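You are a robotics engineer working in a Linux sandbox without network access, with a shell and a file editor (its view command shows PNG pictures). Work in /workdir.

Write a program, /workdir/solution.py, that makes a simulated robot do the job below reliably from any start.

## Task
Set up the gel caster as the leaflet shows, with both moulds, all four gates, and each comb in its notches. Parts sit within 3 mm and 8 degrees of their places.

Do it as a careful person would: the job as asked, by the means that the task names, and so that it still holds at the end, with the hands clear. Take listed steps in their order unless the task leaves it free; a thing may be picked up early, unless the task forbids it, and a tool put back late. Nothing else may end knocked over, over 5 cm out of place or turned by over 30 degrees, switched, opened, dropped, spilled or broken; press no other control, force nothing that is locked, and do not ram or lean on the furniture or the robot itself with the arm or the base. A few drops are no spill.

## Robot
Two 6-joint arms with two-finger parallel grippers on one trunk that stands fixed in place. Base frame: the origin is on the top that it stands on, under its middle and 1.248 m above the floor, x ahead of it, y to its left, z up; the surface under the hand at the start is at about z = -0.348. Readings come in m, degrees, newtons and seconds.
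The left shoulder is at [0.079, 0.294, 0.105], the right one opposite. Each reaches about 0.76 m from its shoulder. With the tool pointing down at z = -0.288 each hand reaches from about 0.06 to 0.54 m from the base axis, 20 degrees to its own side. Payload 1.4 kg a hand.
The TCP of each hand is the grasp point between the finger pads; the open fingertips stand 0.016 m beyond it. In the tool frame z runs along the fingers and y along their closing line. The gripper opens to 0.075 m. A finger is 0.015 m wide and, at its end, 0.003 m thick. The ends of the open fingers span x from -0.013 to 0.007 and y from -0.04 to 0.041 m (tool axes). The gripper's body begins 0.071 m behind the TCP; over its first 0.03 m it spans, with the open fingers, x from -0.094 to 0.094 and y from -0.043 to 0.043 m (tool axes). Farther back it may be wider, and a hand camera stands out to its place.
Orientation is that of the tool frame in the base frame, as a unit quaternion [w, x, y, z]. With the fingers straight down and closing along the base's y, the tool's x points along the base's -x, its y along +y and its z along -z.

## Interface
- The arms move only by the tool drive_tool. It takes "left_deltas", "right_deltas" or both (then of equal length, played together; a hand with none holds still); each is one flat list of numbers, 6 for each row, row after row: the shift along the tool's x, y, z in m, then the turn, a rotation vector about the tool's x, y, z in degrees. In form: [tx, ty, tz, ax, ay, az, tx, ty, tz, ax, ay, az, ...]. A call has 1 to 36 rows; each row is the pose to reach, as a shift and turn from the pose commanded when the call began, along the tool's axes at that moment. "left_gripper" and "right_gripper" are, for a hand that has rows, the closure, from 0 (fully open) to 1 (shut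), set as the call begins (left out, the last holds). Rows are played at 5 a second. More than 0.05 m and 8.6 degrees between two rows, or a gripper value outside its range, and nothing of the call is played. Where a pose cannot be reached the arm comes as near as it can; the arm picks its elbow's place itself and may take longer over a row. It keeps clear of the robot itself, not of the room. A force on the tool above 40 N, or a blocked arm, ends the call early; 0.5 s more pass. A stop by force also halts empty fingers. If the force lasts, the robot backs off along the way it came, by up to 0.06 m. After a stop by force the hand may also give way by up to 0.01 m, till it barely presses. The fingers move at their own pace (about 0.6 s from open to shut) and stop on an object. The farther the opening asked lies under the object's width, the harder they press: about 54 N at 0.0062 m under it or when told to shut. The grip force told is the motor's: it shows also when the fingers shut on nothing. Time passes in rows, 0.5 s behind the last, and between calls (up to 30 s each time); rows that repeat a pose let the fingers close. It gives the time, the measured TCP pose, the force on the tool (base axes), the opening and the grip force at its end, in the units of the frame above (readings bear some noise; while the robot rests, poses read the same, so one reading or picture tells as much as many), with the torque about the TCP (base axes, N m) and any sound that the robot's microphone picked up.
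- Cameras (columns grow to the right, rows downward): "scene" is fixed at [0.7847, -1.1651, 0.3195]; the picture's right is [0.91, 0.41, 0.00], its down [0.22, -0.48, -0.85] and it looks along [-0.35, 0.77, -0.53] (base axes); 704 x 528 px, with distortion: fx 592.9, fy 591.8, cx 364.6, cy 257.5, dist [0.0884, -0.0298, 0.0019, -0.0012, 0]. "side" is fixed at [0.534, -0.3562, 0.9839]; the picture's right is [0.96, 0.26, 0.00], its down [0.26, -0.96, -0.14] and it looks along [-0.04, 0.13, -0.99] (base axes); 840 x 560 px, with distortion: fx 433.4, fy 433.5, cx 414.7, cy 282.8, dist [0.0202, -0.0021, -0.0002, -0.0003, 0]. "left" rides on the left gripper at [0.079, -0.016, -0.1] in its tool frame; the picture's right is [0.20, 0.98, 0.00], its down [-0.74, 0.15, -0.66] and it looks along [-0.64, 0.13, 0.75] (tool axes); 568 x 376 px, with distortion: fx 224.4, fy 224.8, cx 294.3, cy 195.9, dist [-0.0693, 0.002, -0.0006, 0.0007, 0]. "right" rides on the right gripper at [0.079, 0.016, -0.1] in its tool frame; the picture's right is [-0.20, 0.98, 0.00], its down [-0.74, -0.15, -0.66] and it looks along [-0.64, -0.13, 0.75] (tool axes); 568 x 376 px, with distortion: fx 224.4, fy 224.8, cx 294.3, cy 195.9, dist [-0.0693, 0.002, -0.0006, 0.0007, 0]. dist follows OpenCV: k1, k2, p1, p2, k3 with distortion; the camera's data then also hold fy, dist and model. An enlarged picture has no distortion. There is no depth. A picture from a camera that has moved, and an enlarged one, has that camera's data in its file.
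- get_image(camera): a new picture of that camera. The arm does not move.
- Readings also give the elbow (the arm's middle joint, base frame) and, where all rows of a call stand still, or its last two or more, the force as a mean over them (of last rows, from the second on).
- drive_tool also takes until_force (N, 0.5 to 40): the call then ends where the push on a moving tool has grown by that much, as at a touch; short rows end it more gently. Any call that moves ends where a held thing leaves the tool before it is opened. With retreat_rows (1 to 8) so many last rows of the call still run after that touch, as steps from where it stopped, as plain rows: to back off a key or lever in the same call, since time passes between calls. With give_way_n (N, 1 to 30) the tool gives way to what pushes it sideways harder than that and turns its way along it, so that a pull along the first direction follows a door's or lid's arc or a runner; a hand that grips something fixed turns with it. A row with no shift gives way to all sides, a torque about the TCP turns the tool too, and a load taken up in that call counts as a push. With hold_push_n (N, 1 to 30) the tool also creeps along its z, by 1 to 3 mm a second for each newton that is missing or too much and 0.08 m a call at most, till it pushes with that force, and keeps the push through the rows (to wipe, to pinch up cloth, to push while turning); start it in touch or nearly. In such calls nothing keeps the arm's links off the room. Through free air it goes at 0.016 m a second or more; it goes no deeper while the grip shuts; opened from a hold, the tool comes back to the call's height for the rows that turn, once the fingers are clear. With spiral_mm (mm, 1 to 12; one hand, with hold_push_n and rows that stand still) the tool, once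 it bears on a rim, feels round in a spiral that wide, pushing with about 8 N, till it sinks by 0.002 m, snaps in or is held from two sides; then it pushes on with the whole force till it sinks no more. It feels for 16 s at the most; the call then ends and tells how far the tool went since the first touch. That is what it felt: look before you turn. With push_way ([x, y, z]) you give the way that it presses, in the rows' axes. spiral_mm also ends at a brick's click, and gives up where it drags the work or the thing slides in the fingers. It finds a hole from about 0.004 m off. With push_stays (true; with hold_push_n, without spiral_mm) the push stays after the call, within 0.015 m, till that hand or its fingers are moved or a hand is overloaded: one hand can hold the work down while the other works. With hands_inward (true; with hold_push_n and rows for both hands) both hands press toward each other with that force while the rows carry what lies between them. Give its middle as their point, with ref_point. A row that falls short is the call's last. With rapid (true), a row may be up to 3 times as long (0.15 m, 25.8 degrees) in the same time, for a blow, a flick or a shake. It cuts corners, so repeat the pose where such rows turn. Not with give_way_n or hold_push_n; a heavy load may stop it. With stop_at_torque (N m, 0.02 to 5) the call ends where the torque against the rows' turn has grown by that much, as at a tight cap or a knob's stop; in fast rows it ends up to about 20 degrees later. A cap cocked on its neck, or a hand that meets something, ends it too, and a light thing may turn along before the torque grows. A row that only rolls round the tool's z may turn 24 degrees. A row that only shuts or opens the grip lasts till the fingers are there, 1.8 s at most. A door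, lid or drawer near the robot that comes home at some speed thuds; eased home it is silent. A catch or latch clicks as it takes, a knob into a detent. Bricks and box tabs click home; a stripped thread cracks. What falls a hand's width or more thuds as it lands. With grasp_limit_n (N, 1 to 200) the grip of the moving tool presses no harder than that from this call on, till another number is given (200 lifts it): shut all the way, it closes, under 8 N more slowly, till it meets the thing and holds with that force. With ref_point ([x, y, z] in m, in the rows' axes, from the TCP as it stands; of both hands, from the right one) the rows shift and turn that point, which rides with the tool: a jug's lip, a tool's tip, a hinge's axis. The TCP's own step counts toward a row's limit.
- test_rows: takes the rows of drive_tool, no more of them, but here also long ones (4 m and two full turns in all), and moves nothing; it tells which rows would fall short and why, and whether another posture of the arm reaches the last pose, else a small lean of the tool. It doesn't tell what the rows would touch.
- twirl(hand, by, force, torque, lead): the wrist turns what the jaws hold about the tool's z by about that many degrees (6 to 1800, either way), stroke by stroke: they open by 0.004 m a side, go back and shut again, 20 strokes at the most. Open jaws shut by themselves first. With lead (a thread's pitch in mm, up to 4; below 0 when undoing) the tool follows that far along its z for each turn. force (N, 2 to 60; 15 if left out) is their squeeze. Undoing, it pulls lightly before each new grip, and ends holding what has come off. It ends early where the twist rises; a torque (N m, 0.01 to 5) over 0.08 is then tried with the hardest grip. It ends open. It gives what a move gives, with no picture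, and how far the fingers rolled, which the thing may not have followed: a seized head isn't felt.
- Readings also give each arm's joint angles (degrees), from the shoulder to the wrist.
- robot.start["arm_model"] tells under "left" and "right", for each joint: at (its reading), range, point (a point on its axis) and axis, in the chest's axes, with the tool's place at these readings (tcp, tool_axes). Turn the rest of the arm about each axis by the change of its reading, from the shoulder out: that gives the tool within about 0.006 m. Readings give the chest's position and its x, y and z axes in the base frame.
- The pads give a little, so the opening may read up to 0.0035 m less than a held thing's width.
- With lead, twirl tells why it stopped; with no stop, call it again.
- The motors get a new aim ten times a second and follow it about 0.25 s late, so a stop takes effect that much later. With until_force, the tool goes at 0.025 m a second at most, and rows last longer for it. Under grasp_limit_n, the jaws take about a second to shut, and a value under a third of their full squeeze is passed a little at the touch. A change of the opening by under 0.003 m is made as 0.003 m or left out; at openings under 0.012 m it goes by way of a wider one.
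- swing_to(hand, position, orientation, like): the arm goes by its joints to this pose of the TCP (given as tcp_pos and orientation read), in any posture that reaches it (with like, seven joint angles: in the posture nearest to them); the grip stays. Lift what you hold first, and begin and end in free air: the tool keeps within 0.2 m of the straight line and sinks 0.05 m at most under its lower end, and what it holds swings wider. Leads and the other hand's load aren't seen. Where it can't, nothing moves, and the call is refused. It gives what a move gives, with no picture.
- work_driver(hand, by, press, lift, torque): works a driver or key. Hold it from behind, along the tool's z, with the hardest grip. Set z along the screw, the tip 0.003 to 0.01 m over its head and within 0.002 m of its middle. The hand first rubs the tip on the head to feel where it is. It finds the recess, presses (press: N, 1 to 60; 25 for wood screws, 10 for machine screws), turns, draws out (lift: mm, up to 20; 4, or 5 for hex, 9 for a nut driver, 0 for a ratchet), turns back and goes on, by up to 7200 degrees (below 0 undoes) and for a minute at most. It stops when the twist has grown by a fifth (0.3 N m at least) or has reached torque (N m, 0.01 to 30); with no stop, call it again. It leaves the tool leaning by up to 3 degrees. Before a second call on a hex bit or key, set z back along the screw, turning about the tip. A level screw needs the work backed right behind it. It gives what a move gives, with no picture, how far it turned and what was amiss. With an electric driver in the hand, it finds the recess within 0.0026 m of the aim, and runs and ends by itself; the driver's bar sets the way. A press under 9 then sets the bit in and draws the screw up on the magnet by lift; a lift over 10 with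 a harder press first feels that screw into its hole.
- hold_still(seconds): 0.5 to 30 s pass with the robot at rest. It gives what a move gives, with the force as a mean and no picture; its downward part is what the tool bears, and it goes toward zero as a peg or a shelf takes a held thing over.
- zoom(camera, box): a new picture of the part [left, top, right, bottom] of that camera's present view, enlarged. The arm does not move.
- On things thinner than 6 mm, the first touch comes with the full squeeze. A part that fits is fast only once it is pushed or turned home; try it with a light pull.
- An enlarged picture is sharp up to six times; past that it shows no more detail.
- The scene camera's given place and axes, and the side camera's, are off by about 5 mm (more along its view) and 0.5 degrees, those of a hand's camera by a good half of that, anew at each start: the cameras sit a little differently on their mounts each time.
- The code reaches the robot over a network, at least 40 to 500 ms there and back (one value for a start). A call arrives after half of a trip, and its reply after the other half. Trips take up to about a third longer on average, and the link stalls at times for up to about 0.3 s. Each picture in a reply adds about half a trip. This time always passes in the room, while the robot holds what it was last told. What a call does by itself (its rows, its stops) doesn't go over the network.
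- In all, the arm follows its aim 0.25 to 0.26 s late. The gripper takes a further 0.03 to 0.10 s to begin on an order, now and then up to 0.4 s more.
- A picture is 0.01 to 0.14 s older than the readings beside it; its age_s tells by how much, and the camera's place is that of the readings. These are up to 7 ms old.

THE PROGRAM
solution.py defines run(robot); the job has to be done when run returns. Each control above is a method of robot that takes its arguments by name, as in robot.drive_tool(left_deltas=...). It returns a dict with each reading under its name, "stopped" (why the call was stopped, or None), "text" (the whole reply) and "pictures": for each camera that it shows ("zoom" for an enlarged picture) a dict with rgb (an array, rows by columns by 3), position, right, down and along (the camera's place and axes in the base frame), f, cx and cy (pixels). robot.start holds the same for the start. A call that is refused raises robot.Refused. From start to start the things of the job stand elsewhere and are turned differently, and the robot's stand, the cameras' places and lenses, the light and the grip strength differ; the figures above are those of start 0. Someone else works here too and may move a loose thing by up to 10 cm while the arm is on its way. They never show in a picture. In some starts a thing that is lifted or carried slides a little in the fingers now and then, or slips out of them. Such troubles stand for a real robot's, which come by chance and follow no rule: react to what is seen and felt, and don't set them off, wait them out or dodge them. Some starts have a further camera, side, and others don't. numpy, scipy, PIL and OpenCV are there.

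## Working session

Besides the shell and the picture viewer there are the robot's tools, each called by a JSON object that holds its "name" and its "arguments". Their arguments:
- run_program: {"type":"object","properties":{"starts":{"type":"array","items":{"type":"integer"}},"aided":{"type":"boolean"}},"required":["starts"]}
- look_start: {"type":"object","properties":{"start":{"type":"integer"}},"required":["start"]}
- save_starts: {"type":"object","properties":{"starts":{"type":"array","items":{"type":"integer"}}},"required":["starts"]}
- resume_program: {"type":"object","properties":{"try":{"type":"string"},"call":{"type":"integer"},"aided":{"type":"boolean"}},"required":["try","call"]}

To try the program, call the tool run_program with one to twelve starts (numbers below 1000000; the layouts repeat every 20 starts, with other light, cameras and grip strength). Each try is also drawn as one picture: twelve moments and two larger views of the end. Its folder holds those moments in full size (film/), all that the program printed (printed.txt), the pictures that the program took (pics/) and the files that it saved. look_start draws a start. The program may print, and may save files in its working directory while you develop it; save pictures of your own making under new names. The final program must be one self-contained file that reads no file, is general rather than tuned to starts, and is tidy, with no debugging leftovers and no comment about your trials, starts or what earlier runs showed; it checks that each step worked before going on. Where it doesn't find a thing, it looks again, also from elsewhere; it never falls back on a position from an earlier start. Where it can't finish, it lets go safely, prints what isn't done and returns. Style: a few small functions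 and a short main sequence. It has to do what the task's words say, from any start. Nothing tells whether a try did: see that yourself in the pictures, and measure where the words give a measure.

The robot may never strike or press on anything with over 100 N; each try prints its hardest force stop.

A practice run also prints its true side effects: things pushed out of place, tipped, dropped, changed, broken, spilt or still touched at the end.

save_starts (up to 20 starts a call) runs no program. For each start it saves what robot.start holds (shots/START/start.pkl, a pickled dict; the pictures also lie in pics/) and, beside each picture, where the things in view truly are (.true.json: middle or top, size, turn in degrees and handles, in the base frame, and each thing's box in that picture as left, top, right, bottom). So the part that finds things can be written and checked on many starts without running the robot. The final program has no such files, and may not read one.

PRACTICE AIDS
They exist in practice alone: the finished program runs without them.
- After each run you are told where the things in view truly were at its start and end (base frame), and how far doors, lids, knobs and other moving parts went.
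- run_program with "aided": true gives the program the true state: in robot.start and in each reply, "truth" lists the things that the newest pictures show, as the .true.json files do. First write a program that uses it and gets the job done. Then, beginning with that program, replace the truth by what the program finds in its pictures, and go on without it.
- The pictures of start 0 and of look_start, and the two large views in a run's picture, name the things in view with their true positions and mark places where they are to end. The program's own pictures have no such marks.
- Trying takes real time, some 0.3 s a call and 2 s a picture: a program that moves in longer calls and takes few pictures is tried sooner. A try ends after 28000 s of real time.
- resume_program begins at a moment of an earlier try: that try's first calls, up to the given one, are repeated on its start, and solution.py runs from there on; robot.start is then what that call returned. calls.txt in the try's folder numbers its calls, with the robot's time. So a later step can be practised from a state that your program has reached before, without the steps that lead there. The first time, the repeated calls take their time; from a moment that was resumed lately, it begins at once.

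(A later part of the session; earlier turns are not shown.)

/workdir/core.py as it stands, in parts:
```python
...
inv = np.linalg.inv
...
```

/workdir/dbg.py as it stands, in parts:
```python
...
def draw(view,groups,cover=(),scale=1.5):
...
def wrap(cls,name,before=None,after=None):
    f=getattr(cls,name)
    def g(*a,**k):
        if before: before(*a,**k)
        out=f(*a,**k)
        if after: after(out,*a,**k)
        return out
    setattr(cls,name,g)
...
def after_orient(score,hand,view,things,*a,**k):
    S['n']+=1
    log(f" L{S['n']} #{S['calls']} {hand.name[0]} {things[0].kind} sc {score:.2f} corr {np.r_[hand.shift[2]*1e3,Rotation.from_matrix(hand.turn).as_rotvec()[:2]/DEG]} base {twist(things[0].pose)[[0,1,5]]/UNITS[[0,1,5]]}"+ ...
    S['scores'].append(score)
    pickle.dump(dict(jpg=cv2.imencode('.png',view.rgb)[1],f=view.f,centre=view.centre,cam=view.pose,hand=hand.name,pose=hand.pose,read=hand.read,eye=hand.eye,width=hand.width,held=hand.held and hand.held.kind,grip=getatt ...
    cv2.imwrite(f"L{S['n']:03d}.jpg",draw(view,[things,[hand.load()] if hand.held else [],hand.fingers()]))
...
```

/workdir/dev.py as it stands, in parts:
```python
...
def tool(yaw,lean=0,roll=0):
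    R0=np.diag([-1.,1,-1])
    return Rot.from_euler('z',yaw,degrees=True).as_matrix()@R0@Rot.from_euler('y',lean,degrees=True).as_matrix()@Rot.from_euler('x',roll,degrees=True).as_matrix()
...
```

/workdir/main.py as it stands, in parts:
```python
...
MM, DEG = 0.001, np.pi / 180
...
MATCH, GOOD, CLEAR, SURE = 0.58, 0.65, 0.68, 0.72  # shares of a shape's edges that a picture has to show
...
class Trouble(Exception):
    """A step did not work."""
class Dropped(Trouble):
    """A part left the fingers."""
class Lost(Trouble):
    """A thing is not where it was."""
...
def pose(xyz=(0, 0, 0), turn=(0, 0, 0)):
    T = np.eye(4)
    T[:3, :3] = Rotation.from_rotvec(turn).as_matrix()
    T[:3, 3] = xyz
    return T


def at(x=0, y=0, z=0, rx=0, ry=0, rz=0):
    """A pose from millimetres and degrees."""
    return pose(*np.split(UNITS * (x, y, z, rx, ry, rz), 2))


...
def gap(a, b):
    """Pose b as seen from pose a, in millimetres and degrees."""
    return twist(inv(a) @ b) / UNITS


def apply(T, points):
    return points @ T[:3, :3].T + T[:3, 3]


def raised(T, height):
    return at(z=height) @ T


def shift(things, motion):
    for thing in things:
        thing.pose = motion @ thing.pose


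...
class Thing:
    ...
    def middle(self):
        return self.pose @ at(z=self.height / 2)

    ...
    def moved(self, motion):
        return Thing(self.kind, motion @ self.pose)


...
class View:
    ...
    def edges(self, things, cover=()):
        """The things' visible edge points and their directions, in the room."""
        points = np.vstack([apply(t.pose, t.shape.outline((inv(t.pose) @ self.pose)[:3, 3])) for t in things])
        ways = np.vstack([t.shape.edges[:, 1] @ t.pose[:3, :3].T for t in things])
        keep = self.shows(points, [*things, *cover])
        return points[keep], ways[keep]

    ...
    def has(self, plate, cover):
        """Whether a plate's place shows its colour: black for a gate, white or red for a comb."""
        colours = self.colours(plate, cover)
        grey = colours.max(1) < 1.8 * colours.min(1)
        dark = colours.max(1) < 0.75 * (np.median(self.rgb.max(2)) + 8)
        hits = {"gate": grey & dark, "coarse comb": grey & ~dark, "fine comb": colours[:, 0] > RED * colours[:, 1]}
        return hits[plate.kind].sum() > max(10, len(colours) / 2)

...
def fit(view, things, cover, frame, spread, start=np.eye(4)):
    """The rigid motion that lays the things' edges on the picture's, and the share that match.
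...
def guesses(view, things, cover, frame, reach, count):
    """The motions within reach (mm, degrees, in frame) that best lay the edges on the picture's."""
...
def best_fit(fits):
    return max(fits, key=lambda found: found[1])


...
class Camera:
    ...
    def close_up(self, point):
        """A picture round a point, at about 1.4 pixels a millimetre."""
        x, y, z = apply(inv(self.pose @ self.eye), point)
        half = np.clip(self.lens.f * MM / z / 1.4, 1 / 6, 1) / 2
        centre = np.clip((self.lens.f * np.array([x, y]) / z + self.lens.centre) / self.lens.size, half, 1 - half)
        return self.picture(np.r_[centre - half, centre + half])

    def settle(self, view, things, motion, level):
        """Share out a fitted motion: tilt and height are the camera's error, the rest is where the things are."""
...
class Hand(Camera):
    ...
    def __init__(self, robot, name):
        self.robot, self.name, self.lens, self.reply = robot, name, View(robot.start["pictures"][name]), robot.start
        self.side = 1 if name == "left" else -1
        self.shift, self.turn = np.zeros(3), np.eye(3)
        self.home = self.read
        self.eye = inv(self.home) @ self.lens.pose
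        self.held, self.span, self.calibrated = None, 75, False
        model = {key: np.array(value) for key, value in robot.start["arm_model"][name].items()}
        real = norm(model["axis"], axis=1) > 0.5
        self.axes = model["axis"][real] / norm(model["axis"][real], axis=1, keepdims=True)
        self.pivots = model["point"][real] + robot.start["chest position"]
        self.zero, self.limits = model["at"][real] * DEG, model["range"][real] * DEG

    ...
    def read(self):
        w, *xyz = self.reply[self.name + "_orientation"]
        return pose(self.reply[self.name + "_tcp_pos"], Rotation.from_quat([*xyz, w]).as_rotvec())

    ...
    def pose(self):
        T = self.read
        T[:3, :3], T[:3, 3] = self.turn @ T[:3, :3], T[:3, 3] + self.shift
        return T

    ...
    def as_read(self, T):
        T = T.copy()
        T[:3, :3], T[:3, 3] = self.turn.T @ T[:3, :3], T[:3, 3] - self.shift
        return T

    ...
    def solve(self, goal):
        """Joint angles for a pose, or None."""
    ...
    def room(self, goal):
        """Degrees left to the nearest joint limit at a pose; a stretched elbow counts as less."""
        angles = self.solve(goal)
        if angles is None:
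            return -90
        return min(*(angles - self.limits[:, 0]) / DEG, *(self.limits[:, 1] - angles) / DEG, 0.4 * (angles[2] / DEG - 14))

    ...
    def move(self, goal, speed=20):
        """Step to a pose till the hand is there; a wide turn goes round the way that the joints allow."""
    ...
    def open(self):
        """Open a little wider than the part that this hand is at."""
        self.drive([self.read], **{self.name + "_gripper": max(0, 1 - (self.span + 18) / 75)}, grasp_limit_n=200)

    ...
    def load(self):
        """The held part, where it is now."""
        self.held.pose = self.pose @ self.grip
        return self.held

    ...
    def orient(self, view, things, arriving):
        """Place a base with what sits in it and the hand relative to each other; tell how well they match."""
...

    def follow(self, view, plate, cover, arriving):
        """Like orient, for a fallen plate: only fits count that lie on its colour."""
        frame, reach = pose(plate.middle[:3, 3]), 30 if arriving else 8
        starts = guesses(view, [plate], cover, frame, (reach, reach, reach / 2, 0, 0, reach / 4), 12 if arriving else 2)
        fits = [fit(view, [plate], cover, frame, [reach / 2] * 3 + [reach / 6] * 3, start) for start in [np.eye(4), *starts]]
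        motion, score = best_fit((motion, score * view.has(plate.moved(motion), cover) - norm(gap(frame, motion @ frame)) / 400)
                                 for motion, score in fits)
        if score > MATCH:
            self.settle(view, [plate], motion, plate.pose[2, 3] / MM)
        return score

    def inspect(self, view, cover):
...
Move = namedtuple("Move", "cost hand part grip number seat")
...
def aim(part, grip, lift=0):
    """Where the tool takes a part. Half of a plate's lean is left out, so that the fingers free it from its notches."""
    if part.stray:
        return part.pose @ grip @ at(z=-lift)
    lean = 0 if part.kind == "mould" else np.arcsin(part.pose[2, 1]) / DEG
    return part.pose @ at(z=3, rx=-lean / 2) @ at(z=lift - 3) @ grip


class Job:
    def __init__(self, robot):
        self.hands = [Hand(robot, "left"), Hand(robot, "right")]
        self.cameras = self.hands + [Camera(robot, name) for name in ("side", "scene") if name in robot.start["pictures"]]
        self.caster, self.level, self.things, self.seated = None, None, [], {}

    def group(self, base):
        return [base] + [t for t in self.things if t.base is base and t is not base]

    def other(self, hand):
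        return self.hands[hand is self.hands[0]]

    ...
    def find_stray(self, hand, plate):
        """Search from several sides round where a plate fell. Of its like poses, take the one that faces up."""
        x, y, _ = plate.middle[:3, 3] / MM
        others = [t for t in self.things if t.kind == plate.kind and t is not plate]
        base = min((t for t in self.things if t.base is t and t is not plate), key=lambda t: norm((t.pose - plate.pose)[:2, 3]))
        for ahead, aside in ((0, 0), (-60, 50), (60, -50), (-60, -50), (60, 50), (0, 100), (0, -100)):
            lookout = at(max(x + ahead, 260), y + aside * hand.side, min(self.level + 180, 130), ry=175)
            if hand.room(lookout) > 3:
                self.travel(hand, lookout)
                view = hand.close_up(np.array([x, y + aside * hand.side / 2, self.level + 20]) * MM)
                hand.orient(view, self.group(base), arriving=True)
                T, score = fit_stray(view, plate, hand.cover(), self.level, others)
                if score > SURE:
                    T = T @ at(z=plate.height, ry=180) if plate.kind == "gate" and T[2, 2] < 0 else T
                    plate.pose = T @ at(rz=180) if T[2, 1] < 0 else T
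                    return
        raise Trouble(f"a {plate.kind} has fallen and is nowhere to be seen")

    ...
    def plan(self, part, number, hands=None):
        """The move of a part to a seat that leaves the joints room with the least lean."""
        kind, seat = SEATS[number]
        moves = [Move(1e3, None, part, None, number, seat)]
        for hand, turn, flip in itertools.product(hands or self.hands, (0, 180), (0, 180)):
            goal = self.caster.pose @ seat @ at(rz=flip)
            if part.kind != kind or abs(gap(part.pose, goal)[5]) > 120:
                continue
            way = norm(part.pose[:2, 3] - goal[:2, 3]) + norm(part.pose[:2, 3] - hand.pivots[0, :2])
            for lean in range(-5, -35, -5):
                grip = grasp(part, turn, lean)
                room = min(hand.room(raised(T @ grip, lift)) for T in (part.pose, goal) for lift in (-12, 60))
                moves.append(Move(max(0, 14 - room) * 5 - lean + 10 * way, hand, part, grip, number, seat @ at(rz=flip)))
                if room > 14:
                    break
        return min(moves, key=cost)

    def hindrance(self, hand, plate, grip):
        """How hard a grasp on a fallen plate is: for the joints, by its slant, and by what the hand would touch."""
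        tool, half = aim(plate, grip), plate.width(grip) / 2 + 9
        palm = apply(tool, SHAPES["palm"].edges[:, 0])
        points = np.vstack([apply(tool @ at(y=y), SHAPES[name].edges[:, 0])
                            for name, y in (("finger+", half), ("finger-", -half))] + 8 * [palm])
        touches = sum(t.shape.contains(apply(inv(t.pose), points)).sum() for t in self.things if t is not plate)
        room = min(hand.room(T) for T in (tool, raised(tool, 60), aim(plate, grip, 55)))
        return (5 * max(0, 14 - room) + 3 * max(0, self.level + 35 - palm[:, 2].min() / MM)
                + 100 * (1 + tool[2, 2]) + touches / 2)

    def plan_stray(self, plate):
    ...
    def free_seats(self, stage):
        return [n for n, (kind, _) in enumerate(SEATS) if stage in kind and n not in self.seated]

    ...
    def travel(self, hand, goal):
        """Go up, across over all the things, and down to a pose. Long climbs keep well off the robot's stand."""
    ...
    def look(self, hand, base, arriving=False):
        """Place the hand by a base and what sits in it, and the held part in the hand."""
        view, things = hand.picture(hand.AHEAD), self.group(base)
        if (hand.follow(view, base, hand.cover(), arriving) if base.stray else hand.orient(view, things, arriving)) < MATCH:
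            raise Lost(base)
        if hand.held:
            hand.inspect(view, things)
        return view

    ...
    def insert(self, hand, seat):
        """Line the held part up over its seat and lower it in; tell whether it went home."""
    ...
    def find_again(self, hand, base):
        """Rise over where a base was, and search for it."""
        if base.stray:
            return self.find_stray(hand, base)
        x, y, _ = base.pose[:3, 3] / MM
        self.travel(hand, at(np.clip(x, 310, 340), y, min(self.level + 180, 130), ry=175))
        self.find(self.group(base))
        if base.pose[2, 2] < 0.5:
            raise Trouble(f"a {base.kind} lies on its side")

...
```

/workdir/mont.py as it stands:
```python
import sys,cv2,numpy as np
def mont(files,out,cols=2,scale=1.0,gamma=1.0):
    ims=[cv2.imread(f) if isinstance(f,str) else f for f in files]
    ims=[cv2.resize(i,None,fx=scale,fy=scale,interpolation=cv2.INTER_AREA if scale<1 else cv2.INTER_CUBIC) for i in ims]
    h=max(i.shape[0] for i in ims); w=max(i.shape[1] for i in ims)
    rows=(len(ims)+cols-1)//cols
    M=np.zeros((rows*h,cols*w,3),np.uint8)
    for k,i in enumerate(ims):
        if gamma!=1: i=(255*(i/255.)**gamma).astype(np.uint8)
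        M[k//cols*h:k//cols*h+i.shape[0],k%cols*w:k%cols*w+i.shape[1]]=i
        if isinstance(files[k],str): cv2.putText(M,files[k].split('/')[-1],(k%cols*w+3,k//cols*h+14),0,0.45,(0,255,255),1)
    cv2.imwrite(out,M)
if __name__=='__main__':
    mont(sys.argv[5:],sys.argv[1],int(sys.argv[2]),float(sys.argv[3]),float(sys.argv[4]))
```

```bash
cd /workdir && cat > e52.py <<'EOF'
s=open('main.py').read()
def rep(a,b,n=1):
    global s
    assert s.count(a)==n,(s.count(a),a)
    s=s.replace(a,b)
rep('''    def follow(self, view, plate, cover, arriving):
        """Like orient, for a fallen plate: only fits count that lie on its colour."""
        frame, reach = pose(plate.middle[:3, 3]), 30 if arriving else 8
        starts = guesses(view, [plate], cover, frame, (reach, reach, reach / 2, 0, 0, reach / 4), 12 if arriving else 2)
        fits = [fit(view, [plate], cover, frame, [reach / 2] * 3 + [reach / 6] * 3, start) for start in [np.eye(4), *starts]]
        motion, score = best_fit((motion, score * view.has(plate.moved(motion), cover) - norm(gap(frame, motion @ frame)) / 400)
                                 for motion, score in fits)
        if score > MATCH:
            self.settle(view, [plate], motion, plate.pose[2, 3] / MM)
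        return score
''','''    def follow(self, view, plate, under, arriving):
        """Like orient, for a fallen plate and the things under it, if any. Only fits count that lie on its colour."""
        placed = under and self.orient(view, [*under, plate], arriving) > MATCH
        frame, cover = pose(plate.middle[:3, 3]), [*under, *self.cover()]
        reach = (15 if placed else 30) if arriving else 8
        spread, fits = [reach / 2] * 3 + [5 if arriving else 1.5] * 3, []
        for start in [at(), *guesses(view, [plate], cover, frame, reach * np.array([1, 1, 0.5, 0, 0, 0.25]), reach // 3)]:
            motion, score = fit(view, [plate], cover, frame, spread, start)
            fits.append((motion, score * view.has(plate.moved(motion), cover) - norm(gap(frame, motion @ frame)) / 400))
        motion, score = best_fit(fits)
        if score > MATCH and placed:
            shift([plate], motion)
        elif score > MATCH:
            self.settle(view, [plate], motion, plate.pose[2, 3] / MM)
        return score
''')
rep('''        base = min((t for t in self.things if t.base is t and t is not plate), key=lambda t: norm((t.pose - plate.pose)[:2, 3]))
''','')
rep('''                hand.orient(view, self.group(base), arriving=True)
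                T, score''','''                hand.orient(view, self.beside(plate, 1000), arriving=True)
                T, score''')
rep('''    def other(self, hand):
''','''    def beside(self, plate, limit):
        """The base nearest to a fallen plate with what sits in it, or nothing if that is beyond a limit (mm)."""
        ways = {t: norm(apply(inv(plate.middle) @ t.pose, t.shape.edges[:, 0]), axis=1).min()
                for t in self.things if t is not plate}
        return self.group(min(ways, key=ways.get).base) if min(ways.values()) < limit * MM else []

    def other(self, hand):
''')
rep('''        if (hand.follow(view, base, hand.cover(), arriving) if base.stray else hand.orient(view, things, arriving)) < MATCH:
            raise Lost(base)
''','''        if base.stray:
            score = hand.follow(view, base, self.beside(base, 30), arriving)
        else:
            score = hand.orient(view, things, arriving)
        if score < MATCH:
            raise Lost(base)
''')
rep('''        return (5 * max(0, 14 - room) + 3 * max(0, self.level + 35 - palm[:, 2].min() / MM)
                + 100 * (1 + tool[2, 2]) + touches / 2)
''','''        failures = sum(other is hand and norm(gap(tried, tool)) < 30 for other, tried in self.tried)
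        return (5 * max(0, 14 - room) + 3 * max(0, self.level + 35 - palm[:, 2].min() / MM)
                + 100 * (1 + tool[2, 2]) + touches / 2 + 20 * failures)
''')
rep('''        return min(moves, key=cost)

    def plan_offer''','''        best = min(moves, key=cost)
        self.tried.append((best.hand, aim(plate, best.grip)))
        return best

    def plan_offer''')
rep("self.things, self.seated = None, None, [], {}","self.things, self.seated, self.tried = None, None, [], {}, []")
rep('''        angles = self.solve(goal)
        if angles is None:
            return -90
''','''        key = self.as_read(goal).round(5).tobytes()
        if key not in self.solved:
            self.solved[key] = self.solve(goal)
        angles = self.solved[key]
        if angles is None:
            return -90
''')
rep("self.held, self.span, self.calibrated = None, 75, False","self.held, self.span, self.calibrated, self.solved = None, 75, False, {}")
open('main.py','w').write(s)
EOF
cp main.py main_r1.py && python e52.py && python -c "import main" 
cat > inj8.py <<'EOF'
"""dev only: drop plates on purpose, mostly over the caster, and watch the recovery; a plate that is given up stays where it is"""
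import os, pickle, dbg, main as m
from main import *
def go(robot,which=None,lo=0.3):
    s=int(os.getcwd().split('start')[1]); rng=np.random.default_rng(s); count={}; S=dbg.S
    if which is None: which=[(1,5,8),(2,6,7),(3,5,7),(4,6,8)][s%4]
    place=m.Job.place
    def p(job,hand,seat):
        part=hand.held
        if part.kind!='mould': count[part]=count.get(part,0)+1
        if count.get(part)==1 and len(count) in which:
            goal=raised(job.caster.pose@seat,50)@inv(hand.grip); u=rng.uniform(lo,1)**.5
            T=hand.pose@at(*gap(hand.pose,goal)*u); T[2,3]=(job.level+115)*MM
            job.travel(hand,T@at(rx=rng.normal()*1.5,ry=rng.normal()*4))
            hand.held=None; hand.open(); hand.held=part; dbg.say('INJECT',part.kind,'#',S['calls']); raise Dropped('injected')
        return place(job,hand,seat)
    m.Job.place=p
    def stray(o,view,plate,cover,level,others):
        S['f']=S.get('f',0)+1; dbg.log(f" F{S['f']} sc {o[1]:.2f}")
        pickle.dump(dict(view=view,kind=plate.kind,last=plate.pose,cover=[(t.kind,t.pose) for t in cover],level=level,others=[t.pose for t in others],things=[(t.kind,t.pose) for t in S['job'].things if t is not plate],truth=S['truth']),open(f"F{S['f']:02d}.pkl",'wb'))
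        cv2.imwrite(f"F{S['f']:02d}.jpg",dbg.draw(view,[[t for t in others if t.kind==plate.kind],[Thing(plate.kind,o[0])]],cover,1))
    dbg.wrap(m.Job,'survey',before=lambda job:S.update(job=job))
    dbg.wrap(m,'fit_stray',after=stray)
    dbg.wrap(m.Hand,'follow',after=lambda sc,hand,view,plate,*a:dbg.after_orient(sc,hand,view,[plate]))
    dbg.wrap(m.Job,'plan_stray',after=lambda mv,job,p:dbg.say(f" F{S['f']} L{S['n']} plan %.0f"%mv.cost,mv.hand.name[0],'edges' if mv.seat is None else 'faces',gap(job.caster.pose,p.middle)[:3].astype(int),p.pose[2,:3].round(1).tolist()))
    dbg.wrap(m.Job,'take',before=lambda job,hand,part,grip:(S.update(goal=(part.base,inv(part.base.pose)@part.pose),aim=(part,grip)),part.stray and dbg.log('TAKE',hand.name,part.kind)))
    dbg.wrap(m.Job,'hand_over',after=lambda *a:dbg.say(' PASSED #',S['calls']))
    fill=m.Job.fill
    def f(job,stage):
        while job.free_seats(stage):
            try: return fill(job,stage)
            except Trouble as e:
                lost=[t for t in job.things if t.stray]
                dbg.say('GAVE UP',e,'F',S.get('f'),'L',S['n'])
                if not lost or any(h.held for h in job.hands): raise
                job.things.remove(lost[0]); free=job.free_seats(lost[0].kind)
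                if norm(gap(job.caster.pose,lost[0].pose)[:2])<130: raise
                job.seated[free[0]]=lost[0]
    m.Job.fill=f
    plan=m.Job.plan
    m.Job.plan=lambda job,part,n,*a: plan(job,part,n,*a) if a or part in job.things else Move(1e3,None,part,None,n,None)
    dbg.go(robot)
EOF
cat > solution.py <<'EOF'
import sys; sys.path.insert(0,'/workdir')
import inj8
def run(robot): inj8.go(robot)
EOF
```

```text
(no output)
```

{"name": "run_program", "arguments": {"starts": [700,702,704,706,709,711]}}

```text
start 700: the program ran to its end; ended at 735 s after 431 calls; force stops 0; side effects: none; picture: runs/038_start700/film.png
truly, at the start (base frame, m): gel mould middle [0.353, -0.155, -0.329], turned 90.0 degrees; casting gate middle [0.409, -0.28, -0.316], turned 90.0 degrees; coarse comb middle [0.409, 0.36, -0.315], turned 90.0 degrees; casting gate middle [0.365, -0.28, -0.316], turned 90.0 degrees; fine comb middle [0.365, 0.36, -0.315], turned 90.0 degrees; gel mould middle [0.353, 0.235, -0.329], turned 90.0 degrees; casting gate middle [0.321, -0.28, -0.316], turned 90.0 degrees; fine comb middle [0.277, 0.36, -0.315], turned 90.0 degrees; casting gate middle [0.277, -0.28, -0.316], turned 90.0 degrees; coarse comb middle [0.321, 0.36, -0.315], turned 90.0 degrees; foil cap middle [0.035, -0.225, -0.182], turned -85.0 degrees
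truly, at the end (base frame, m): gel mould middle [0.353, -0.016, -0.315], turned 90.0 degrees; casting gate middle [0.299, -0.016, -0.31], turned 90.0 degrees; coarse comb middle [0.353, 0.097, -0.302], turned 90.0 degrees; casting gate middle [0.3, 0.097, -0.31], turned 90.0 degrees; fine comb middle [0.353, -0.016, -0.302], turned -90.0 degrees; gel mould middle [0.353, 0.097, -0.315], turned 90.0 degrees; casting gate middle [0.407, 0.096, -0.31], turned 90.0 degrees; fine comb middle [0.315, 0.292, -0.319], turned -93.0 degrees; casting gate middle [0.407, -0.017, -0.31], turned -90.0 degrees; coarse comb middle [0.32, -0.015, -0.302], turned 90.0 degrees; foil cap middle [0.035, -0.225, -0.182], turned -85.0 degrees; remote control middle [-0.02, -0.515, 0.01], turned -98.0 degrees; comb holder middle [0.344, 0.36, -0.328], turned 90.0 degrees; gate holder middle [0.345, -0.281, -0.334], turned 90.0 degrees
truly, parts that move: film box flap turns from 0 (shut) to 120 (open) degrees: 16 at the start, 16 to 16 on the way, 16 at the end
INJECT gate # 123
 F1 L34 plan 3 l faces [-46   2  47] [-0.3, 0.0, 0.9]
INJECT fine comb # 275
 F2 L93 plan 40 l edges [47  3 32] [0.4, 0.9, -0.0]
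 PASSED # 312
INJECT fine comb # 420
 F4 L154 plan 853 r edges [251  38  15] [0.1, 0.0, -1.0]
GAVE UP no hand reaches a comb and its place F 4 L 154
The gel caster is set up.
notes ['#71 stopped in row 7 (left hand): the held thing left the to', '#128 find gate', 'refined caster 0.68>0.75', '#280 find fine comb', 'refined caster 0.68>0.72', '#425 find fine comb']
looks 154 min score 0.35 median 0.75 real 1021 cpu 213

start 702: the program ran to its end; ended at 918 s after 472 calls; force stops 0; side effects: none; picture: runs/038_start702/film.png
truly, at the start (base frame, m): gel mould middle [0.353, -0.105, -0.329], turned 90.0 degrees; casting gate middle [0.409, -0.23, -0.316], turned 90.0 degrees; coarse comb middle [0.409, 0.41, -0.315], turned 90.0 degrees; casting gate middle [0.365, -0.23, -0.316], turned 90.0 degrees; fine comb middle [0.365, 0.41, -0.315], turned 90.0 degrees; gel mould middle [0.353, 0.285, -0.329], turned 90.0 degrees; casting gate middle [0.321, -0.23, -0.316], turned 90.0 degrees; fine comb middle [0.277, 0.41, -0.315], turned 90.0 degrees; casting gate middle [0.277, -0.23, -0.316], turned 90.0 degrees; coarse comb middle [0.321, 0.41, -0.315], turned 90.0 degrees; foil cap middle [0.035, -0.175, -0.182], turned -85.0 degrees
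truly, at the end (base frame, m): gel mould middle [0.354, 0.034, -0.315], turned 90.0 degrees; casting gate middle [0.407, 0.146, -0.31], turned 90.0 degrees; coarse comb middle [0.322, 0.033, -0.302], turned 90.0 degrees; casting gate middle [0.407, 0.034, -0.31], turned 90.0 degrees; fine comb middle [0.354, 0.036, -0.302], turned 90.0 degrees; gel mould middle [0.353, 0.146, -0.315], turned 90.0 degrees; casting gate middle [0.3, 0.147, -0.31], turned 90.0 degrees; fine comb middle [0.278, 0.41, -0.315], turned 90.0 degrees; casting gate middle [0.3, 0.034, -0.31], turned -90.0 degrees; coarse comb middle [0.36, 0.329, -0.321], turned -96.0 degrees; remote control power key middle [-0.001, -0.456, 0.021], slid to -0.0 (shut 0.0, open 0.001); foil cap middle [0.035, -0.175, -0.182], turned -85.0 degrees; remote control mode key middle [-0.002, -0.468, 0.021], slid to -0.0 (shut 0.0, open 0.001); remote control up key middle [-0.018, -0.453, 0.021], slid to -0.0 (shut 0.0, open 0.001); remote control fan key middle [-0.004, -0.479, 0.021], slid to -0.0 (shut 0.0, open 0.001); remote control swing key middle [-0.02, -0.465, 0.021], slid to -0.0 (shut 0.0, open 0.001)
truly, parts that move: remote control power key slides from 0 (shut) to 1 (open) mm: -0 at the start, -0 to -0 on the way, -0 at the end; remote control mode key slides from 0 (shut) to 1 (open) mm: -0 at the start, -0 to -0 on the way, -0 at the end; remote control up key slides from 0 (shut) to 1 (open) mm: -0 at the start, -0 to -0 on the way, -0 at the end; remote control fan key slides from 0 (shut) to 1 (open) mm: -0 at the start, -0 to -0 on the way, -0 at the end; remote control swing key slides from 0 (shut) to 1 (open) mm: -0 at the start, -0 to -0 on the way, -0 at the end; film box flap turns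 from 0 (shut) to 120 (open) degrees: 16 at the start, 16 to 16 on the way, 16 at the end
INJECT gate # 205
 F1 L65 plan 38 l edges [-62  79  15] [0.4, 0.9, 0.1]
 PASSED # 250
INJECT coarse comb # 317
 F2 L106 plan 8 l faces [-52  27  72] [-0.6, 0.0, 0.8]
INJECT coarse comb # 429
 F4 L149 plan 67 l edges [ 45 -39  76] [-0.2, 0.9, -0.4]
 F7 L154 plan 11 l faces [-56 -73  26] [-0.2, 0.1, 1.0]
 F11 L160 plan 34 l faces [-56 -74  24] [-0.2, 0.2, 0.9]
 F15 L166 plan 405 l edges [-56 -75  20] [-0.0, 0.3, -1.0]
GAVE UP no hand reaches a comb and its place F 15 L 166
Stopped: no hand reaches a comb and its place.
Not in place: fine comb, coarse comb
notes ['refined gate rack 0.64>0.79', '#210 find gate', '#322 find coarse comb', 'refined caster 0.68>0.73', '#434 find coarse comb', '#441 find coarse comb', '#450 find coarse comb', '#462 find coarse comb']
looks 166 min score -0.02 median 0.74 real 1237 cpu 314

start 704: the program ran to its end; ended at 275 s after 132 calls; force stops 0; side effects: none; picture: runs/038_start704/film.png
truly, at the start (base frame, m): gel mould middle [0.297, 0.105, 0.019], turned -90.0 degrees; casting gate middle [0.241, 0.23, 0.032], turned -90.0 degrees; coarse comb middle [0.241, -0.41, 0.033], turned -90.0 degrees; casting gate middle [0.285, 0.23, 0.032], turned -90.0 degrees; fine comb middle [0.285, -0.41, 0.033], turned -90.0 degrees; gel mould middle [0.297, -0.285, 0.019], turned -90.0 degrees; casting gate middle [0.329, 0.23, 0.032], turned -90.0 degrees; fine comb middle [0.373, -0.41, 0.033], turned -90.0 degrees; casting gate middle [0.373, 0.23, 0.032], turned -90.0 degrees; coarse comb middle [0.329, -0.41, 0.033], turned -90.0 degrees; gate holder middle [0.307, 0.23, 0.014], turned -90.0 degrees; comb holder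 middle [0.307, -0.41, 0.02], turned -90.0 degrees; gel caster middle [0.288, -0.09, 0.023], turned -90.0 degrees; gel kit tray middle [0.307, -0.09, 0.006], turned -90.0 degrees; leaflet middle [0.26, 0.607, 0.133], turned -68.0 degrees; foil cap middle [0.615, 0.175, 0.166], turned 95.0 degrees
truly, at the end (base frame, m): gel mould middle [0.297, -0.034, 0.033], turned -90.0 degrees; casting gate middle [0.242, 0.23, 0.032], turned -90.0 degrees; coarse comb middle [0.241, -0.41, 0.033], turned -90.0 degrees; casting gate middle [0.286, 0.23, 0.032], turned -90.0 degrees; fine comb middle [0.285, -0.41, 0.033], turned -90.0 degrees; gel mould middle [0.297, -0.147, 0.033], turned -90.0 degrees; casting gate middle [0.265, 0.022, 0.038], turned -85.0 degrees; fine comb middle [0.373, -0.41, 0.033], turned -90.0 degrees; casting gate middle [0.374, 0.23, 0.032], turned -90.0 degrees; coarse comb middle [0.329, -0.41, 0.033], turned -90.0 degrees; comb holder middle [0.307, -0.41, 0.02], turned -90.0 degrees; gate holder middle [0.309, 0.23, 0.014], turned -90.0 degrees; foil cap middle [0.615, 0.175, 0.166], turned 95.0 degrees; conical flask middle [0.615, 0.175, 0.088], turned 95.0 degrees; gel caster middle [0.288, -0.09, 0.023], turned -90.0 degrees; gel kit tray middle [0.307, -0.09, 0.006], turned -90.0 degrees
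truly, parts that move: film box flap turns from 0 (shut) to 120 (open) degrees: 16 at the start, 16 to 16 on the way, 16 at the end
INJECT gate # 116
GAVE UP a gate has fallen and is nowhere to be seen F 5 L 33
Stopped: a gate has fallen and is nowhere to be seen.
Not in place: gate, gate, gate, gate, coarse comb, fine comb, fine comb, coarse comb
notes ['#121 find gate']
looks 33 min score 0.70 median 0.75 real 478 cpu 151

start 706: the program ran to its end; ended at 572 s after 266 calls; force stops 1, the hardest at 41 N; side effects: none; picture: runs/038_start706/film.png
truly, at the start (base frame, m): gel mould middle [0.353, -0.255, -0.329], turned 90.0 degrees; casting gate middle [0.409, -0.38, -0.316], turned 90.0 degrees; coarse comb middle [0.409, 0.26, -0.315], turned 90.0 degrees; casting gate middle [0.365, -0.38, -0.316], turned 90.0 degrees; fine comb middle [0.365, 0.26, -0.315], turned 90.0 degrees; gel mould middle [0.353, 0.135, -0.329], turned 90.0 degrees; casting gate middle [0.321, -0.38, -0.316], turned 90.0 degrees; fine comb middle [0.277, 0.26, -0.315], turned 90.0 degrees; casting gate middle [0.277, -0.38, -0.316], turned 90.0 degrees; coarse comb middle [0.321, 0.26, -0.315], turned 90.0 degrees; foil cap middle [0.035, -0.325, -0.182], turned -85.0 degrees
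truly, at the end (base frame, m): gel mould middle [0.353, -0.116, -0.315], turned 90.0 degrees; casting gate middle [0.407, -0.117, -0.31], turned 90.0 degrees; coarse comb middle [0.409, 0.26, -0.315], turned 90.0 degrees; casting gate middle [0.407, -0.005, -0.31], turned 90.0 degrees; fine comb middle [0.365, 0.26, -0.315], turned 90.0 degrees; gel mould middle [0.353, -0.004, -0.315], turned 90.0 degrees; casting gate middle [0.3, -0.004, -0.31], turned 90.0 degrees; fine comb middle [0.343, -0.01, -0.287], turned 68.0 degrees; casting gate middle [0.265, -0.165, -0.335], turned 115.0 degrees; coarse comb middle [0.321, 0.26, -0.315], turned 90.0 degrees; foil cap middle [0.035, -0.325, -0.182], turned -85.0 degrees; remote control middle [-0.02, -0.615, 0.01], turned -98.0 degrees; comb holder middle [0.343, 0.26, -0.328], turned 90.0 degrees; gate holder middle [0.34, -0.38, -0.334], turned 90.0 degrees
truly, parts that move: film box flap turns from 0 (shut) to 120 (open) degrees: 16 at the start, 16 to 16 on the way, 16 at the end
INJECT gate # 176
 F1 L57 plan 35 r edges [-103   86    7] [0.0, 0.9, 0.3]
GAVE UP the right hand does not get where it should F 1 L 65
INJECT fine comb # 246
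GAVE UP a fine comb has fallen and is nowhere to be seen F 8 L 89
Stopped: a fine comb has fallen and is nowhere to be seen.
Not in place: coarse comb, fine comb, fine comb, coarse comb
notes ['#181 find gate', '#188 the right forearm leant on something, up to 20 N', '#194 stopped in row 8 (right hand): the force on the tool pa', '#194 find gate', '#195 stopped in row 6 (right hand): the arm was blocked; the', '#196 stopped in row 3 (right hand): the arm was blocked (for', '#197 stopped in row 2 (right hand): the arm was blocked (for', '#198 stopped in row 2 (right hand): the arm was blocked (for']
looks 89 min score 0.64 median 0.75 real 759 cpu 147

start 709: the program ran to its end; ended at 747 s after 394 calls; force stops 0; side effects: none; picture: runs/038_start709/film.png
truly, at the start (base frame, m): gel mould middle [0.297, 0.205, 0.019], turned -90.0 degrees; casting gate middle [0.241, 0.33, 0.032], turned -90.0 degrees; coarse comb middle [0.241, -0.31, 0.033], turned -90.0 degrees; casting gate middle [0.285, 0.33, 0.032], turned -90.0 degrees; fine comb middle [0.285, -0.31, 0.033], turned -90.0 degrees; gel mould middle [0.297, -0.185, 0.019], turned -90.0 degrees; casting gate middle [0.329, 0.33, 0.032], turned -90.0 degrees; fine comb middle [0.373, -0.31, 0.033], turned -90.0 degrees; casting gate middle [0.373, 0.33, 0.032], turned -90.0 degrees; coarse comb middle [0.329, -0.31, 0.033], turned -90.0 degrees; comb holder middle [0.307, -0.31, 0.02], turned -90.0 degrees; gate holder middle [0.307, 0.33, 0.014], turned -90.0 degrees; foil cap middle [0.615, 0.275, 0.166], turned 95.0 degrees; gel caster middle [0.288, 0.01, 0.023], turned -90.0 degrees; gel kit tray middle [0.307, 0.01, 0.006], turned -90.0 degrees; conical flask middle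 [0.615, 0.275, 0.088], turned 95.0 degrees
truly, at the end (base frame, m): gel mould middle [0.297, 0.067, 0.033], turned -90.0 degrees; casting gate middle [0.243, -0.047, 0.038], turned 90.0 degrees; coarse comb middle [0.285, -0.128, 0.041], turned -158.0 degrees; casting gate middle [0.243, 0.067, 0.038], turned -90.0 degrees; fine comb middle [0.329, -0.046, 0.046], turned -90.0 degrees; gel mould middle [0.297, -0.046, 0.033], turned -90.0 degrees; casting gate middle [0.351, 0.067, 0.038], turned -90.0 degrees; fine comb middle [0.326, -0.196, 0.027], turned 91.0 degrees; casting gate middle [0.351, -0.045, 0.038], turned -90.0 degrees; coarse comb middle [0.329, 0.066, 0.046], turned -90.0 degrees; gate holder middle [0.311, 0.33, 0.014], turned -90.0 degrees; comb holder middle [0.313, -0.31, 0.02], turned -90.0 degrees; foil cap middle [0.615, 0.275, 0.166], turned 95.0 degrees; conical flask middle [0.615, 0.275, 0.088], turned 95.0 degrees; gel caster middle [0.288, 0.01, 0.023], turned -90.0 degrees; gel kit tray middle [0.307, 0.01, 0.006], turned -90.0 degrees
truly, parts that move: film box flap turns from 0 (shut) to 120 (open) degrees: 16 at the start, 16 to 16 on the way, 16 at the end; rear unit fourth drawer slides from 0 (shut) to 300 (open) mm: 0 at the start, 0 to 0 on the way, 0 at the end
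INJECT gate # 131
 F1 L39 plan 31 l edges [-158    6    0] [0.1, 1.0, 0.1]
 PASSED # 174
INJECT fine comb # 313
 F6 L110 plan 854 l edges [205  31  10] [-0.0, 0.0, -1.0]
GAVE UP no hand reaches a comb and its place F 6 L 110
INJECT coarse comb # 343
GAVE UP a coarse comb has fallen and is nowhere to be seen F 13 L 123
The gel caster is set up.
notes ['#136 find gate', '#185 jam gate', '#318 find fine comb', '#348 find coarse comb']
looks 135 min score 0.62 median 0.74 real 1025 cpu 227

start 711: the program ran to its end; ended at 772 s after 438 calls; force stops 0; side effects: none; picture: runs/038_start711/film.png
truly, at the start (base frame, m): gel mould middle [0.403, -0.155, -0.329], turned 90.0 degrees; casting gate middle [0.459, -0.28, -0.316], turned 90.0 degrees; coarse comb middle [0.459, 0.36, -0.315], turned 90.0 degrees; casting gate middle [0.415, -0.28, -0.316], turned 90.0 degrees; fine comb middle [0.415, 0.36, -0.315], turned 90.0 degrees; gel mould middle [0.403, 0.235, -0.329], turned 90.0 degrees; casting gate middle [0.371, -0.28, -0.316], turned 90.0 degrees; fine comb middle [0.327, 0.36, -0.315], turned 90.0 degrees; casting gate middle [0.327, -0.28, -0.316], turned 90.0 degrees; coarse comb middle [0.371, 0.36, -0.315], turned 90.0 degrees; foil cap middle [0.085, -0.225, -0.182], turned -85.0 degrees
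truly, at the end (base frame, m): gel mould middle [0.404, -0.016, -0.315], turned 90.0 degrees; casting gate middle [0.457, 0.096, -0.31], turned 90.0 degrees; coarse comb middle [0.404, 0.094, -0.302], turned 91.0 degrees; casting gate middle [0.35, -0.017, -0.31], turned -90.0 degrees; fine comb middle [0.382, 0.275, -0.321], turned -90.0 degrees; gel mould middle [0.404, 0.096, -0.315], turned 90.0 degrees; casting gate middle [0.457, -0.015, -0.31], turned 90.0 degrees; fine comb middle [0.404, -0.015, -0.302], turned 90.0 degrees; casting gate middle [0.35, 0.096, -0.31], turned 90.0 degrees; coarse comb middle [0.371, -0.016, -0.302], turned 90.0 degrees; foil cap middle [0.085, -0.225, -0.182], turned -85.0 degrees; remote control middle [0.03, -0.515, 0.01], turned -98.0 degrees; comb holder middle [0.392, 0.36, -0.328], turned 91.0 degrees; gate holder middle [0.391, -0.28, -0.334], turned 90.0 degrees
truly, parts that move: rear unit fourth drawer slides from 0 (shut) to 300 (open) mm: 0 at the start, 0 to 0 on the way, 0 at the end; film box flap turns from 0 (shut) to 120 (open) degrees: 16 at the start, 16 to 16 on the way, 16 at the end
INJECT gate # 243
 F1 L81 plan 30 r edges [-204   16   -2] [-0.1, 1.0, 0.1]
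 PASSED # 282
INJECT coarse comb # 347
 F3 L119 plan 7 l faces [60  4 62] [-0.6, 0.2, 0.8]
INJECT fine comb # 428
 F5 L152 plan 853 r edges [234  18  10] [0.0, 0.0, -1.0]
GAVE UP no hand reaches a comb and its place F 5 L 152
The gel caster is set up.
notes ['#248 find gate', '#352 find coarse comb', '#433 find fine comb']
looks 152 min score 0.59 median 0.75 real 1044 cpu 206
```

```bash
cd /workdir/runs && python ../mont.py /workdir/v/a.png 3 0.9 1 038_start700/F04.jpg 038_start709/F06.jpg 038_start711/F05.jpg 038_start704/F01.jpg 038_start706/F02.jpg 038_start709/F07.jpg 038_start702/F03.jpg 038_start702/F04.jpg 038_start702/F07.jpg; grep -n "#18[6-9] t\|#19[0-6] t" -A1 038_start706/log.txt | cut -c1-260
```

```text
231:   #186 t395 r rows 3 d [-3.1 9.9 21.9 -0.1 -0.7 -0.8] F [-0.1 0.0 1.8] w 52.4 g 0  
232- L58 #187 r caster sc 0.72 corr [0.5 2.7 0.1] base [351.8 -64.4 89.8] hand [-0.7 -1.6 -52.6 -0.4 0.1 -0.1]
--
234:   #188 t400 r rows 9 d [-1.1 5.8 24.9 7.4 1.2 -0.3] F [0.5 -0.3 1.5] w 52.4 g 0  the right forearm leant on something, up to 20 N
235- L60 #189 r caster sc 0.72 corr [0.8 2.2 0.3] base [353.5 -65.7 89.3] hand [-3.1 -2.7 -25.3 0.4 -1.2 -1.6]
--
237:   #190 t403 r rows 8 d [3.4 2.8 -2.6 -0.7 2.0 1.0] F [0.6 -0.9 1.7] w 52.4 g 0  
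238- L62 #191 r caster sc 0.72 corr [0.6 2.3 0.2] base [352.2 -64.2 89.7] hand [0.3 -2.1 -26.8 0.2 -0.0 0.2]
--
240:   #192 t407 r rows 6 d [-0.8 1.9 25.8 -0.6 0.4 -0.5] F [-13.3 1.6 32.7] w 51.8 g 0  
241- L64 #193 r caster sc 0.72 corr [2.6 1.9 0.7] base [356.1 -64.2 89.1] hand [-0.8 -0.4 -5.3 0.5 -0.1 0.7]
--
243:   #194 t411 r rows 8 d [0.8 0.1 5.6 -1.7 -1.7 -1.5] F [-4.5 0.9 11.8] w 52.2 g 0 stopped in row 8 (right hand): the force on the tool passed its limit at 41 N (the readings are from after the stop); the commanded pose is now the measured one stops so far:
244-FIND gate
245:   #195 t413 r rows 6 d [3.5 -29.6 -59.3 -0.0 -0.0 0.0] F [0.9 1.0 1.8] w 52.4 g 0 stopped in row 6 (right hand): the arm was blocked; the commanded pose is now the measured one the right forearm leant on something, up to 17 N stops so far: 2, the hardest 
246:   #196 t414 r rows 3 d [1.7 -4.8 -17.1 -0.5 0.2 0.1] F [0.0 0.2 -0.3] w 52.4 g 0 stopped in row 3 (right hand): the arm was blocked (forearm on something outside); the commanded pose is now the measured one the right forearm leant on something, up to 38 N
247-   #197 t416 r rows 2 d [2.2 3.3 -14.1 -1.6 0.3 -0.3] F [2.5 -0.4 0.6] w 52.4 g 0 stopped in row 2 (right hand): the arm was blocked (forearm on something outside); the commanded pose is now the measured one the right forearm leant on something, up to 41 N
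--
347:notes ['#181 find gate', '#188 the right forearm leant on something, up to 20 N', '#194 stopped in row 8 (right hand): the force on the tool pa', '#194 find gate', '#195 stopped in row 6 (right hand): the arm was blocked; the', '#196 stopped in row 3 (righ
348-looks 89 min score 0.64 median 0.75 real 759 cpu 147
```

View /workdir/v/a.png

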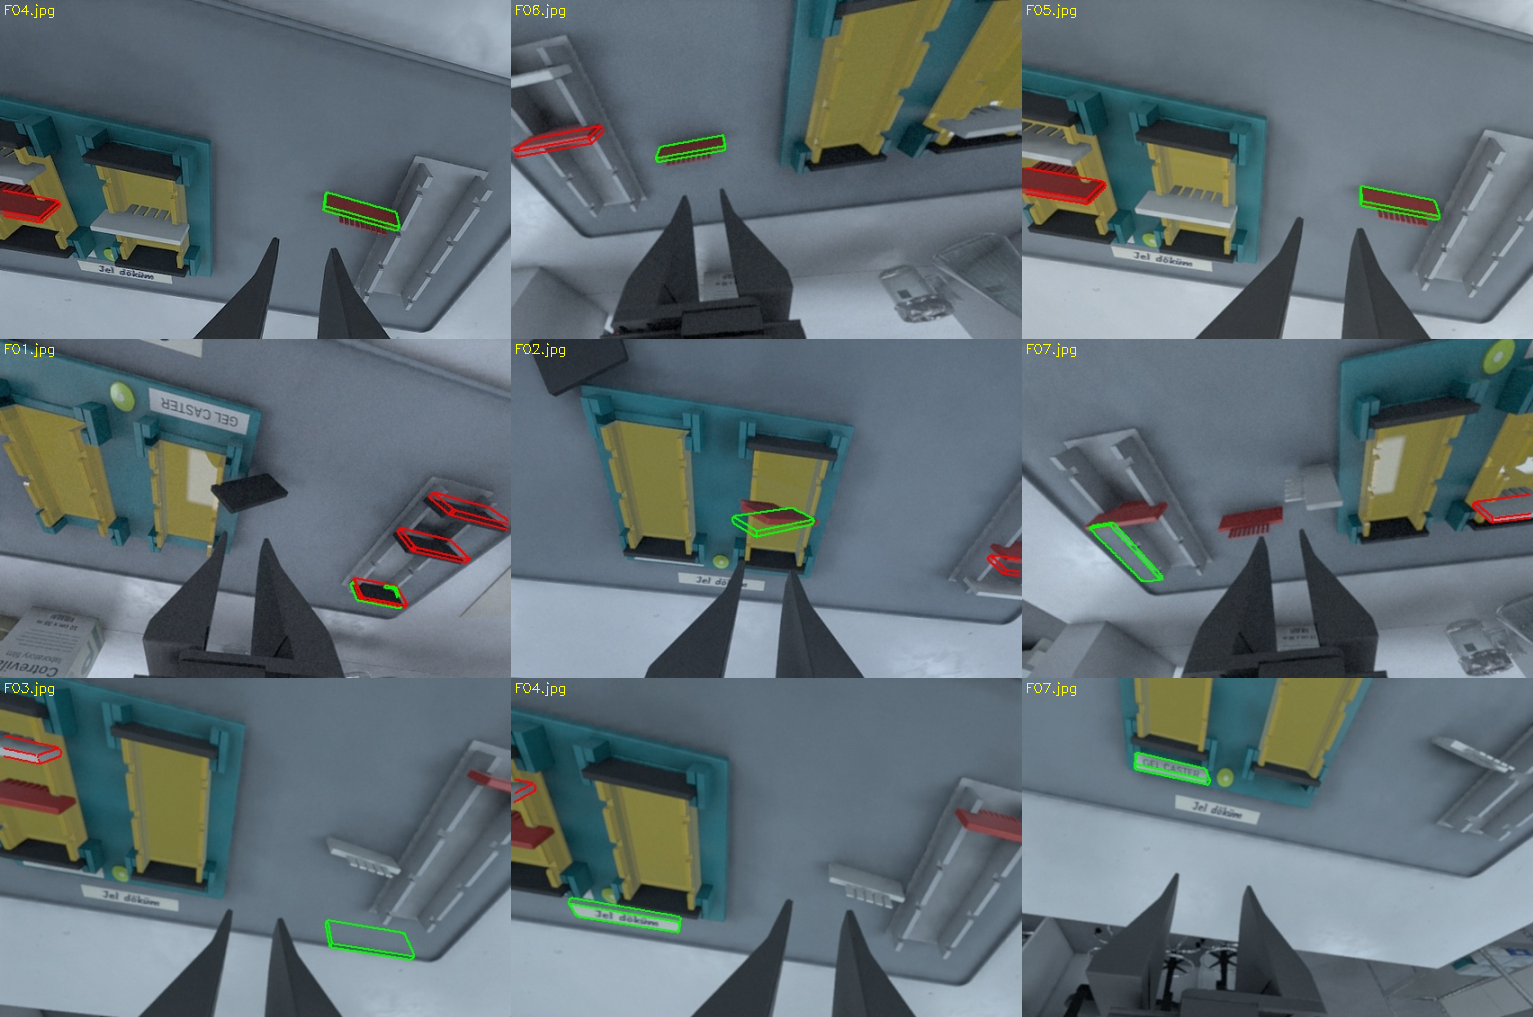

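```bash
cd /workdir && cat > inj9.py <<'EOF'
"""dev only: collect several views of dropped plates (each one is left where it falls)"""
import os, pickle, dbg, main as m
from main import *
LOOK=((0,0,0,0),(-70,40,0,0),(50,-40,0,0),(0,60,50,0),(0,-60,-50,0),(-60,-50,0,0),(60,50,0,0))
def go(robot):
    s=int(os.getcwd().split('start')[1]); rng=np.random.default_rng(s); count={}; N=[0]; kinds=set()
    nth={'gate':1+s%4,'fine comb':1+s//4%2,'coarse comb':1+s//8%2}
    place=m.Job.place
    class Fell(Exception): pass
    def p(job,hand,seat):
        part=hand.held
        if part.kind!='mould': count[part]=count.get(part,0)+1
        if count.get(part)==1 and part.kind not in kinds and sum(t.kind==part.kind for t in count)==nth[part.kind]:
            kinds.add(part.kind)
            goal=raised(job.caster.pose@seat,50)@inv(hand.grip); u=rng.uniform(0.05,1.1)**.5
            T=hand.pose@at(*gap(hand.pose,goal)*min(u,1)); T[2,3]=(job.level+115)*MM
            job.travel(hand,T@at(y=rng.normal()*4,rx=rng.normal()*1.5,ry=rng.normal()*4))
            hand.load(); hand.held=None; hand.open(); raise Fell
        return place(job,hand,seat)
    m.Job.place=p
    carry=m.Job.carry
    def c(job,move):
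        try: return carry(job,move)
        except Fell: pass
        hand,part=move.hand,move.part; x,y,_=part.middle[:3,3]/MM; part.base=part; shots=[]
        near=job.beside(part,1000)
        for ahead,aside,yaw,_ in LOOK:
            lookout=at(max(x+ahead,260),y+aside,min(job.level+170,130),rz=yaw)@at(ry=175)
            if hand.room(lookout)<3: continue
            job.travel(hand,lookout)
            view=hand.close_up(np.array([x,y,job.level+20])*MM); raw=view.pose
            sc=hand.orient(view,near,True)
            shots.append(dict(n=(ahead,aside,yaw),view=view,raw=raw,score=sc,near=[(t.kind,t.pose) for t in near],things=[(t.kind,t.pose) for t in job.things if t is not part],cover=[(t.kind,t.pose) for t in hand.cover()]))
        N[0]+=1
        pickle.dump(dict(kind=part.kind,last=part.pose,shots=shots,level=job.level,truth=dbg.S['truth']),open(f'G{N[0]}.pkl','wb'))
        job.things.remove(part); job.seated[move.number]=part
        if len(kinds)==3: raise Trouble('collected')
    m.Job.carry=c
    plan=m.Job.plan
    m.Job.plan=lambda job,part,n,*a: plan(job,part,n,*a) if a or part in job.things else Move(1e3,None,part,None,n,None)
    dbg.go(robot)
EOF
cat > solution.py <<'EOF'
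import sys; sys.path.insert(0,'/workdir')
import inj9
def run(robot): inj9.go(robot)
EOF
df -h /workdir | tail -1; du -sh runs
```

```text
/dev/vda        252G   12G   70G  15% /
9.8G	runs
```

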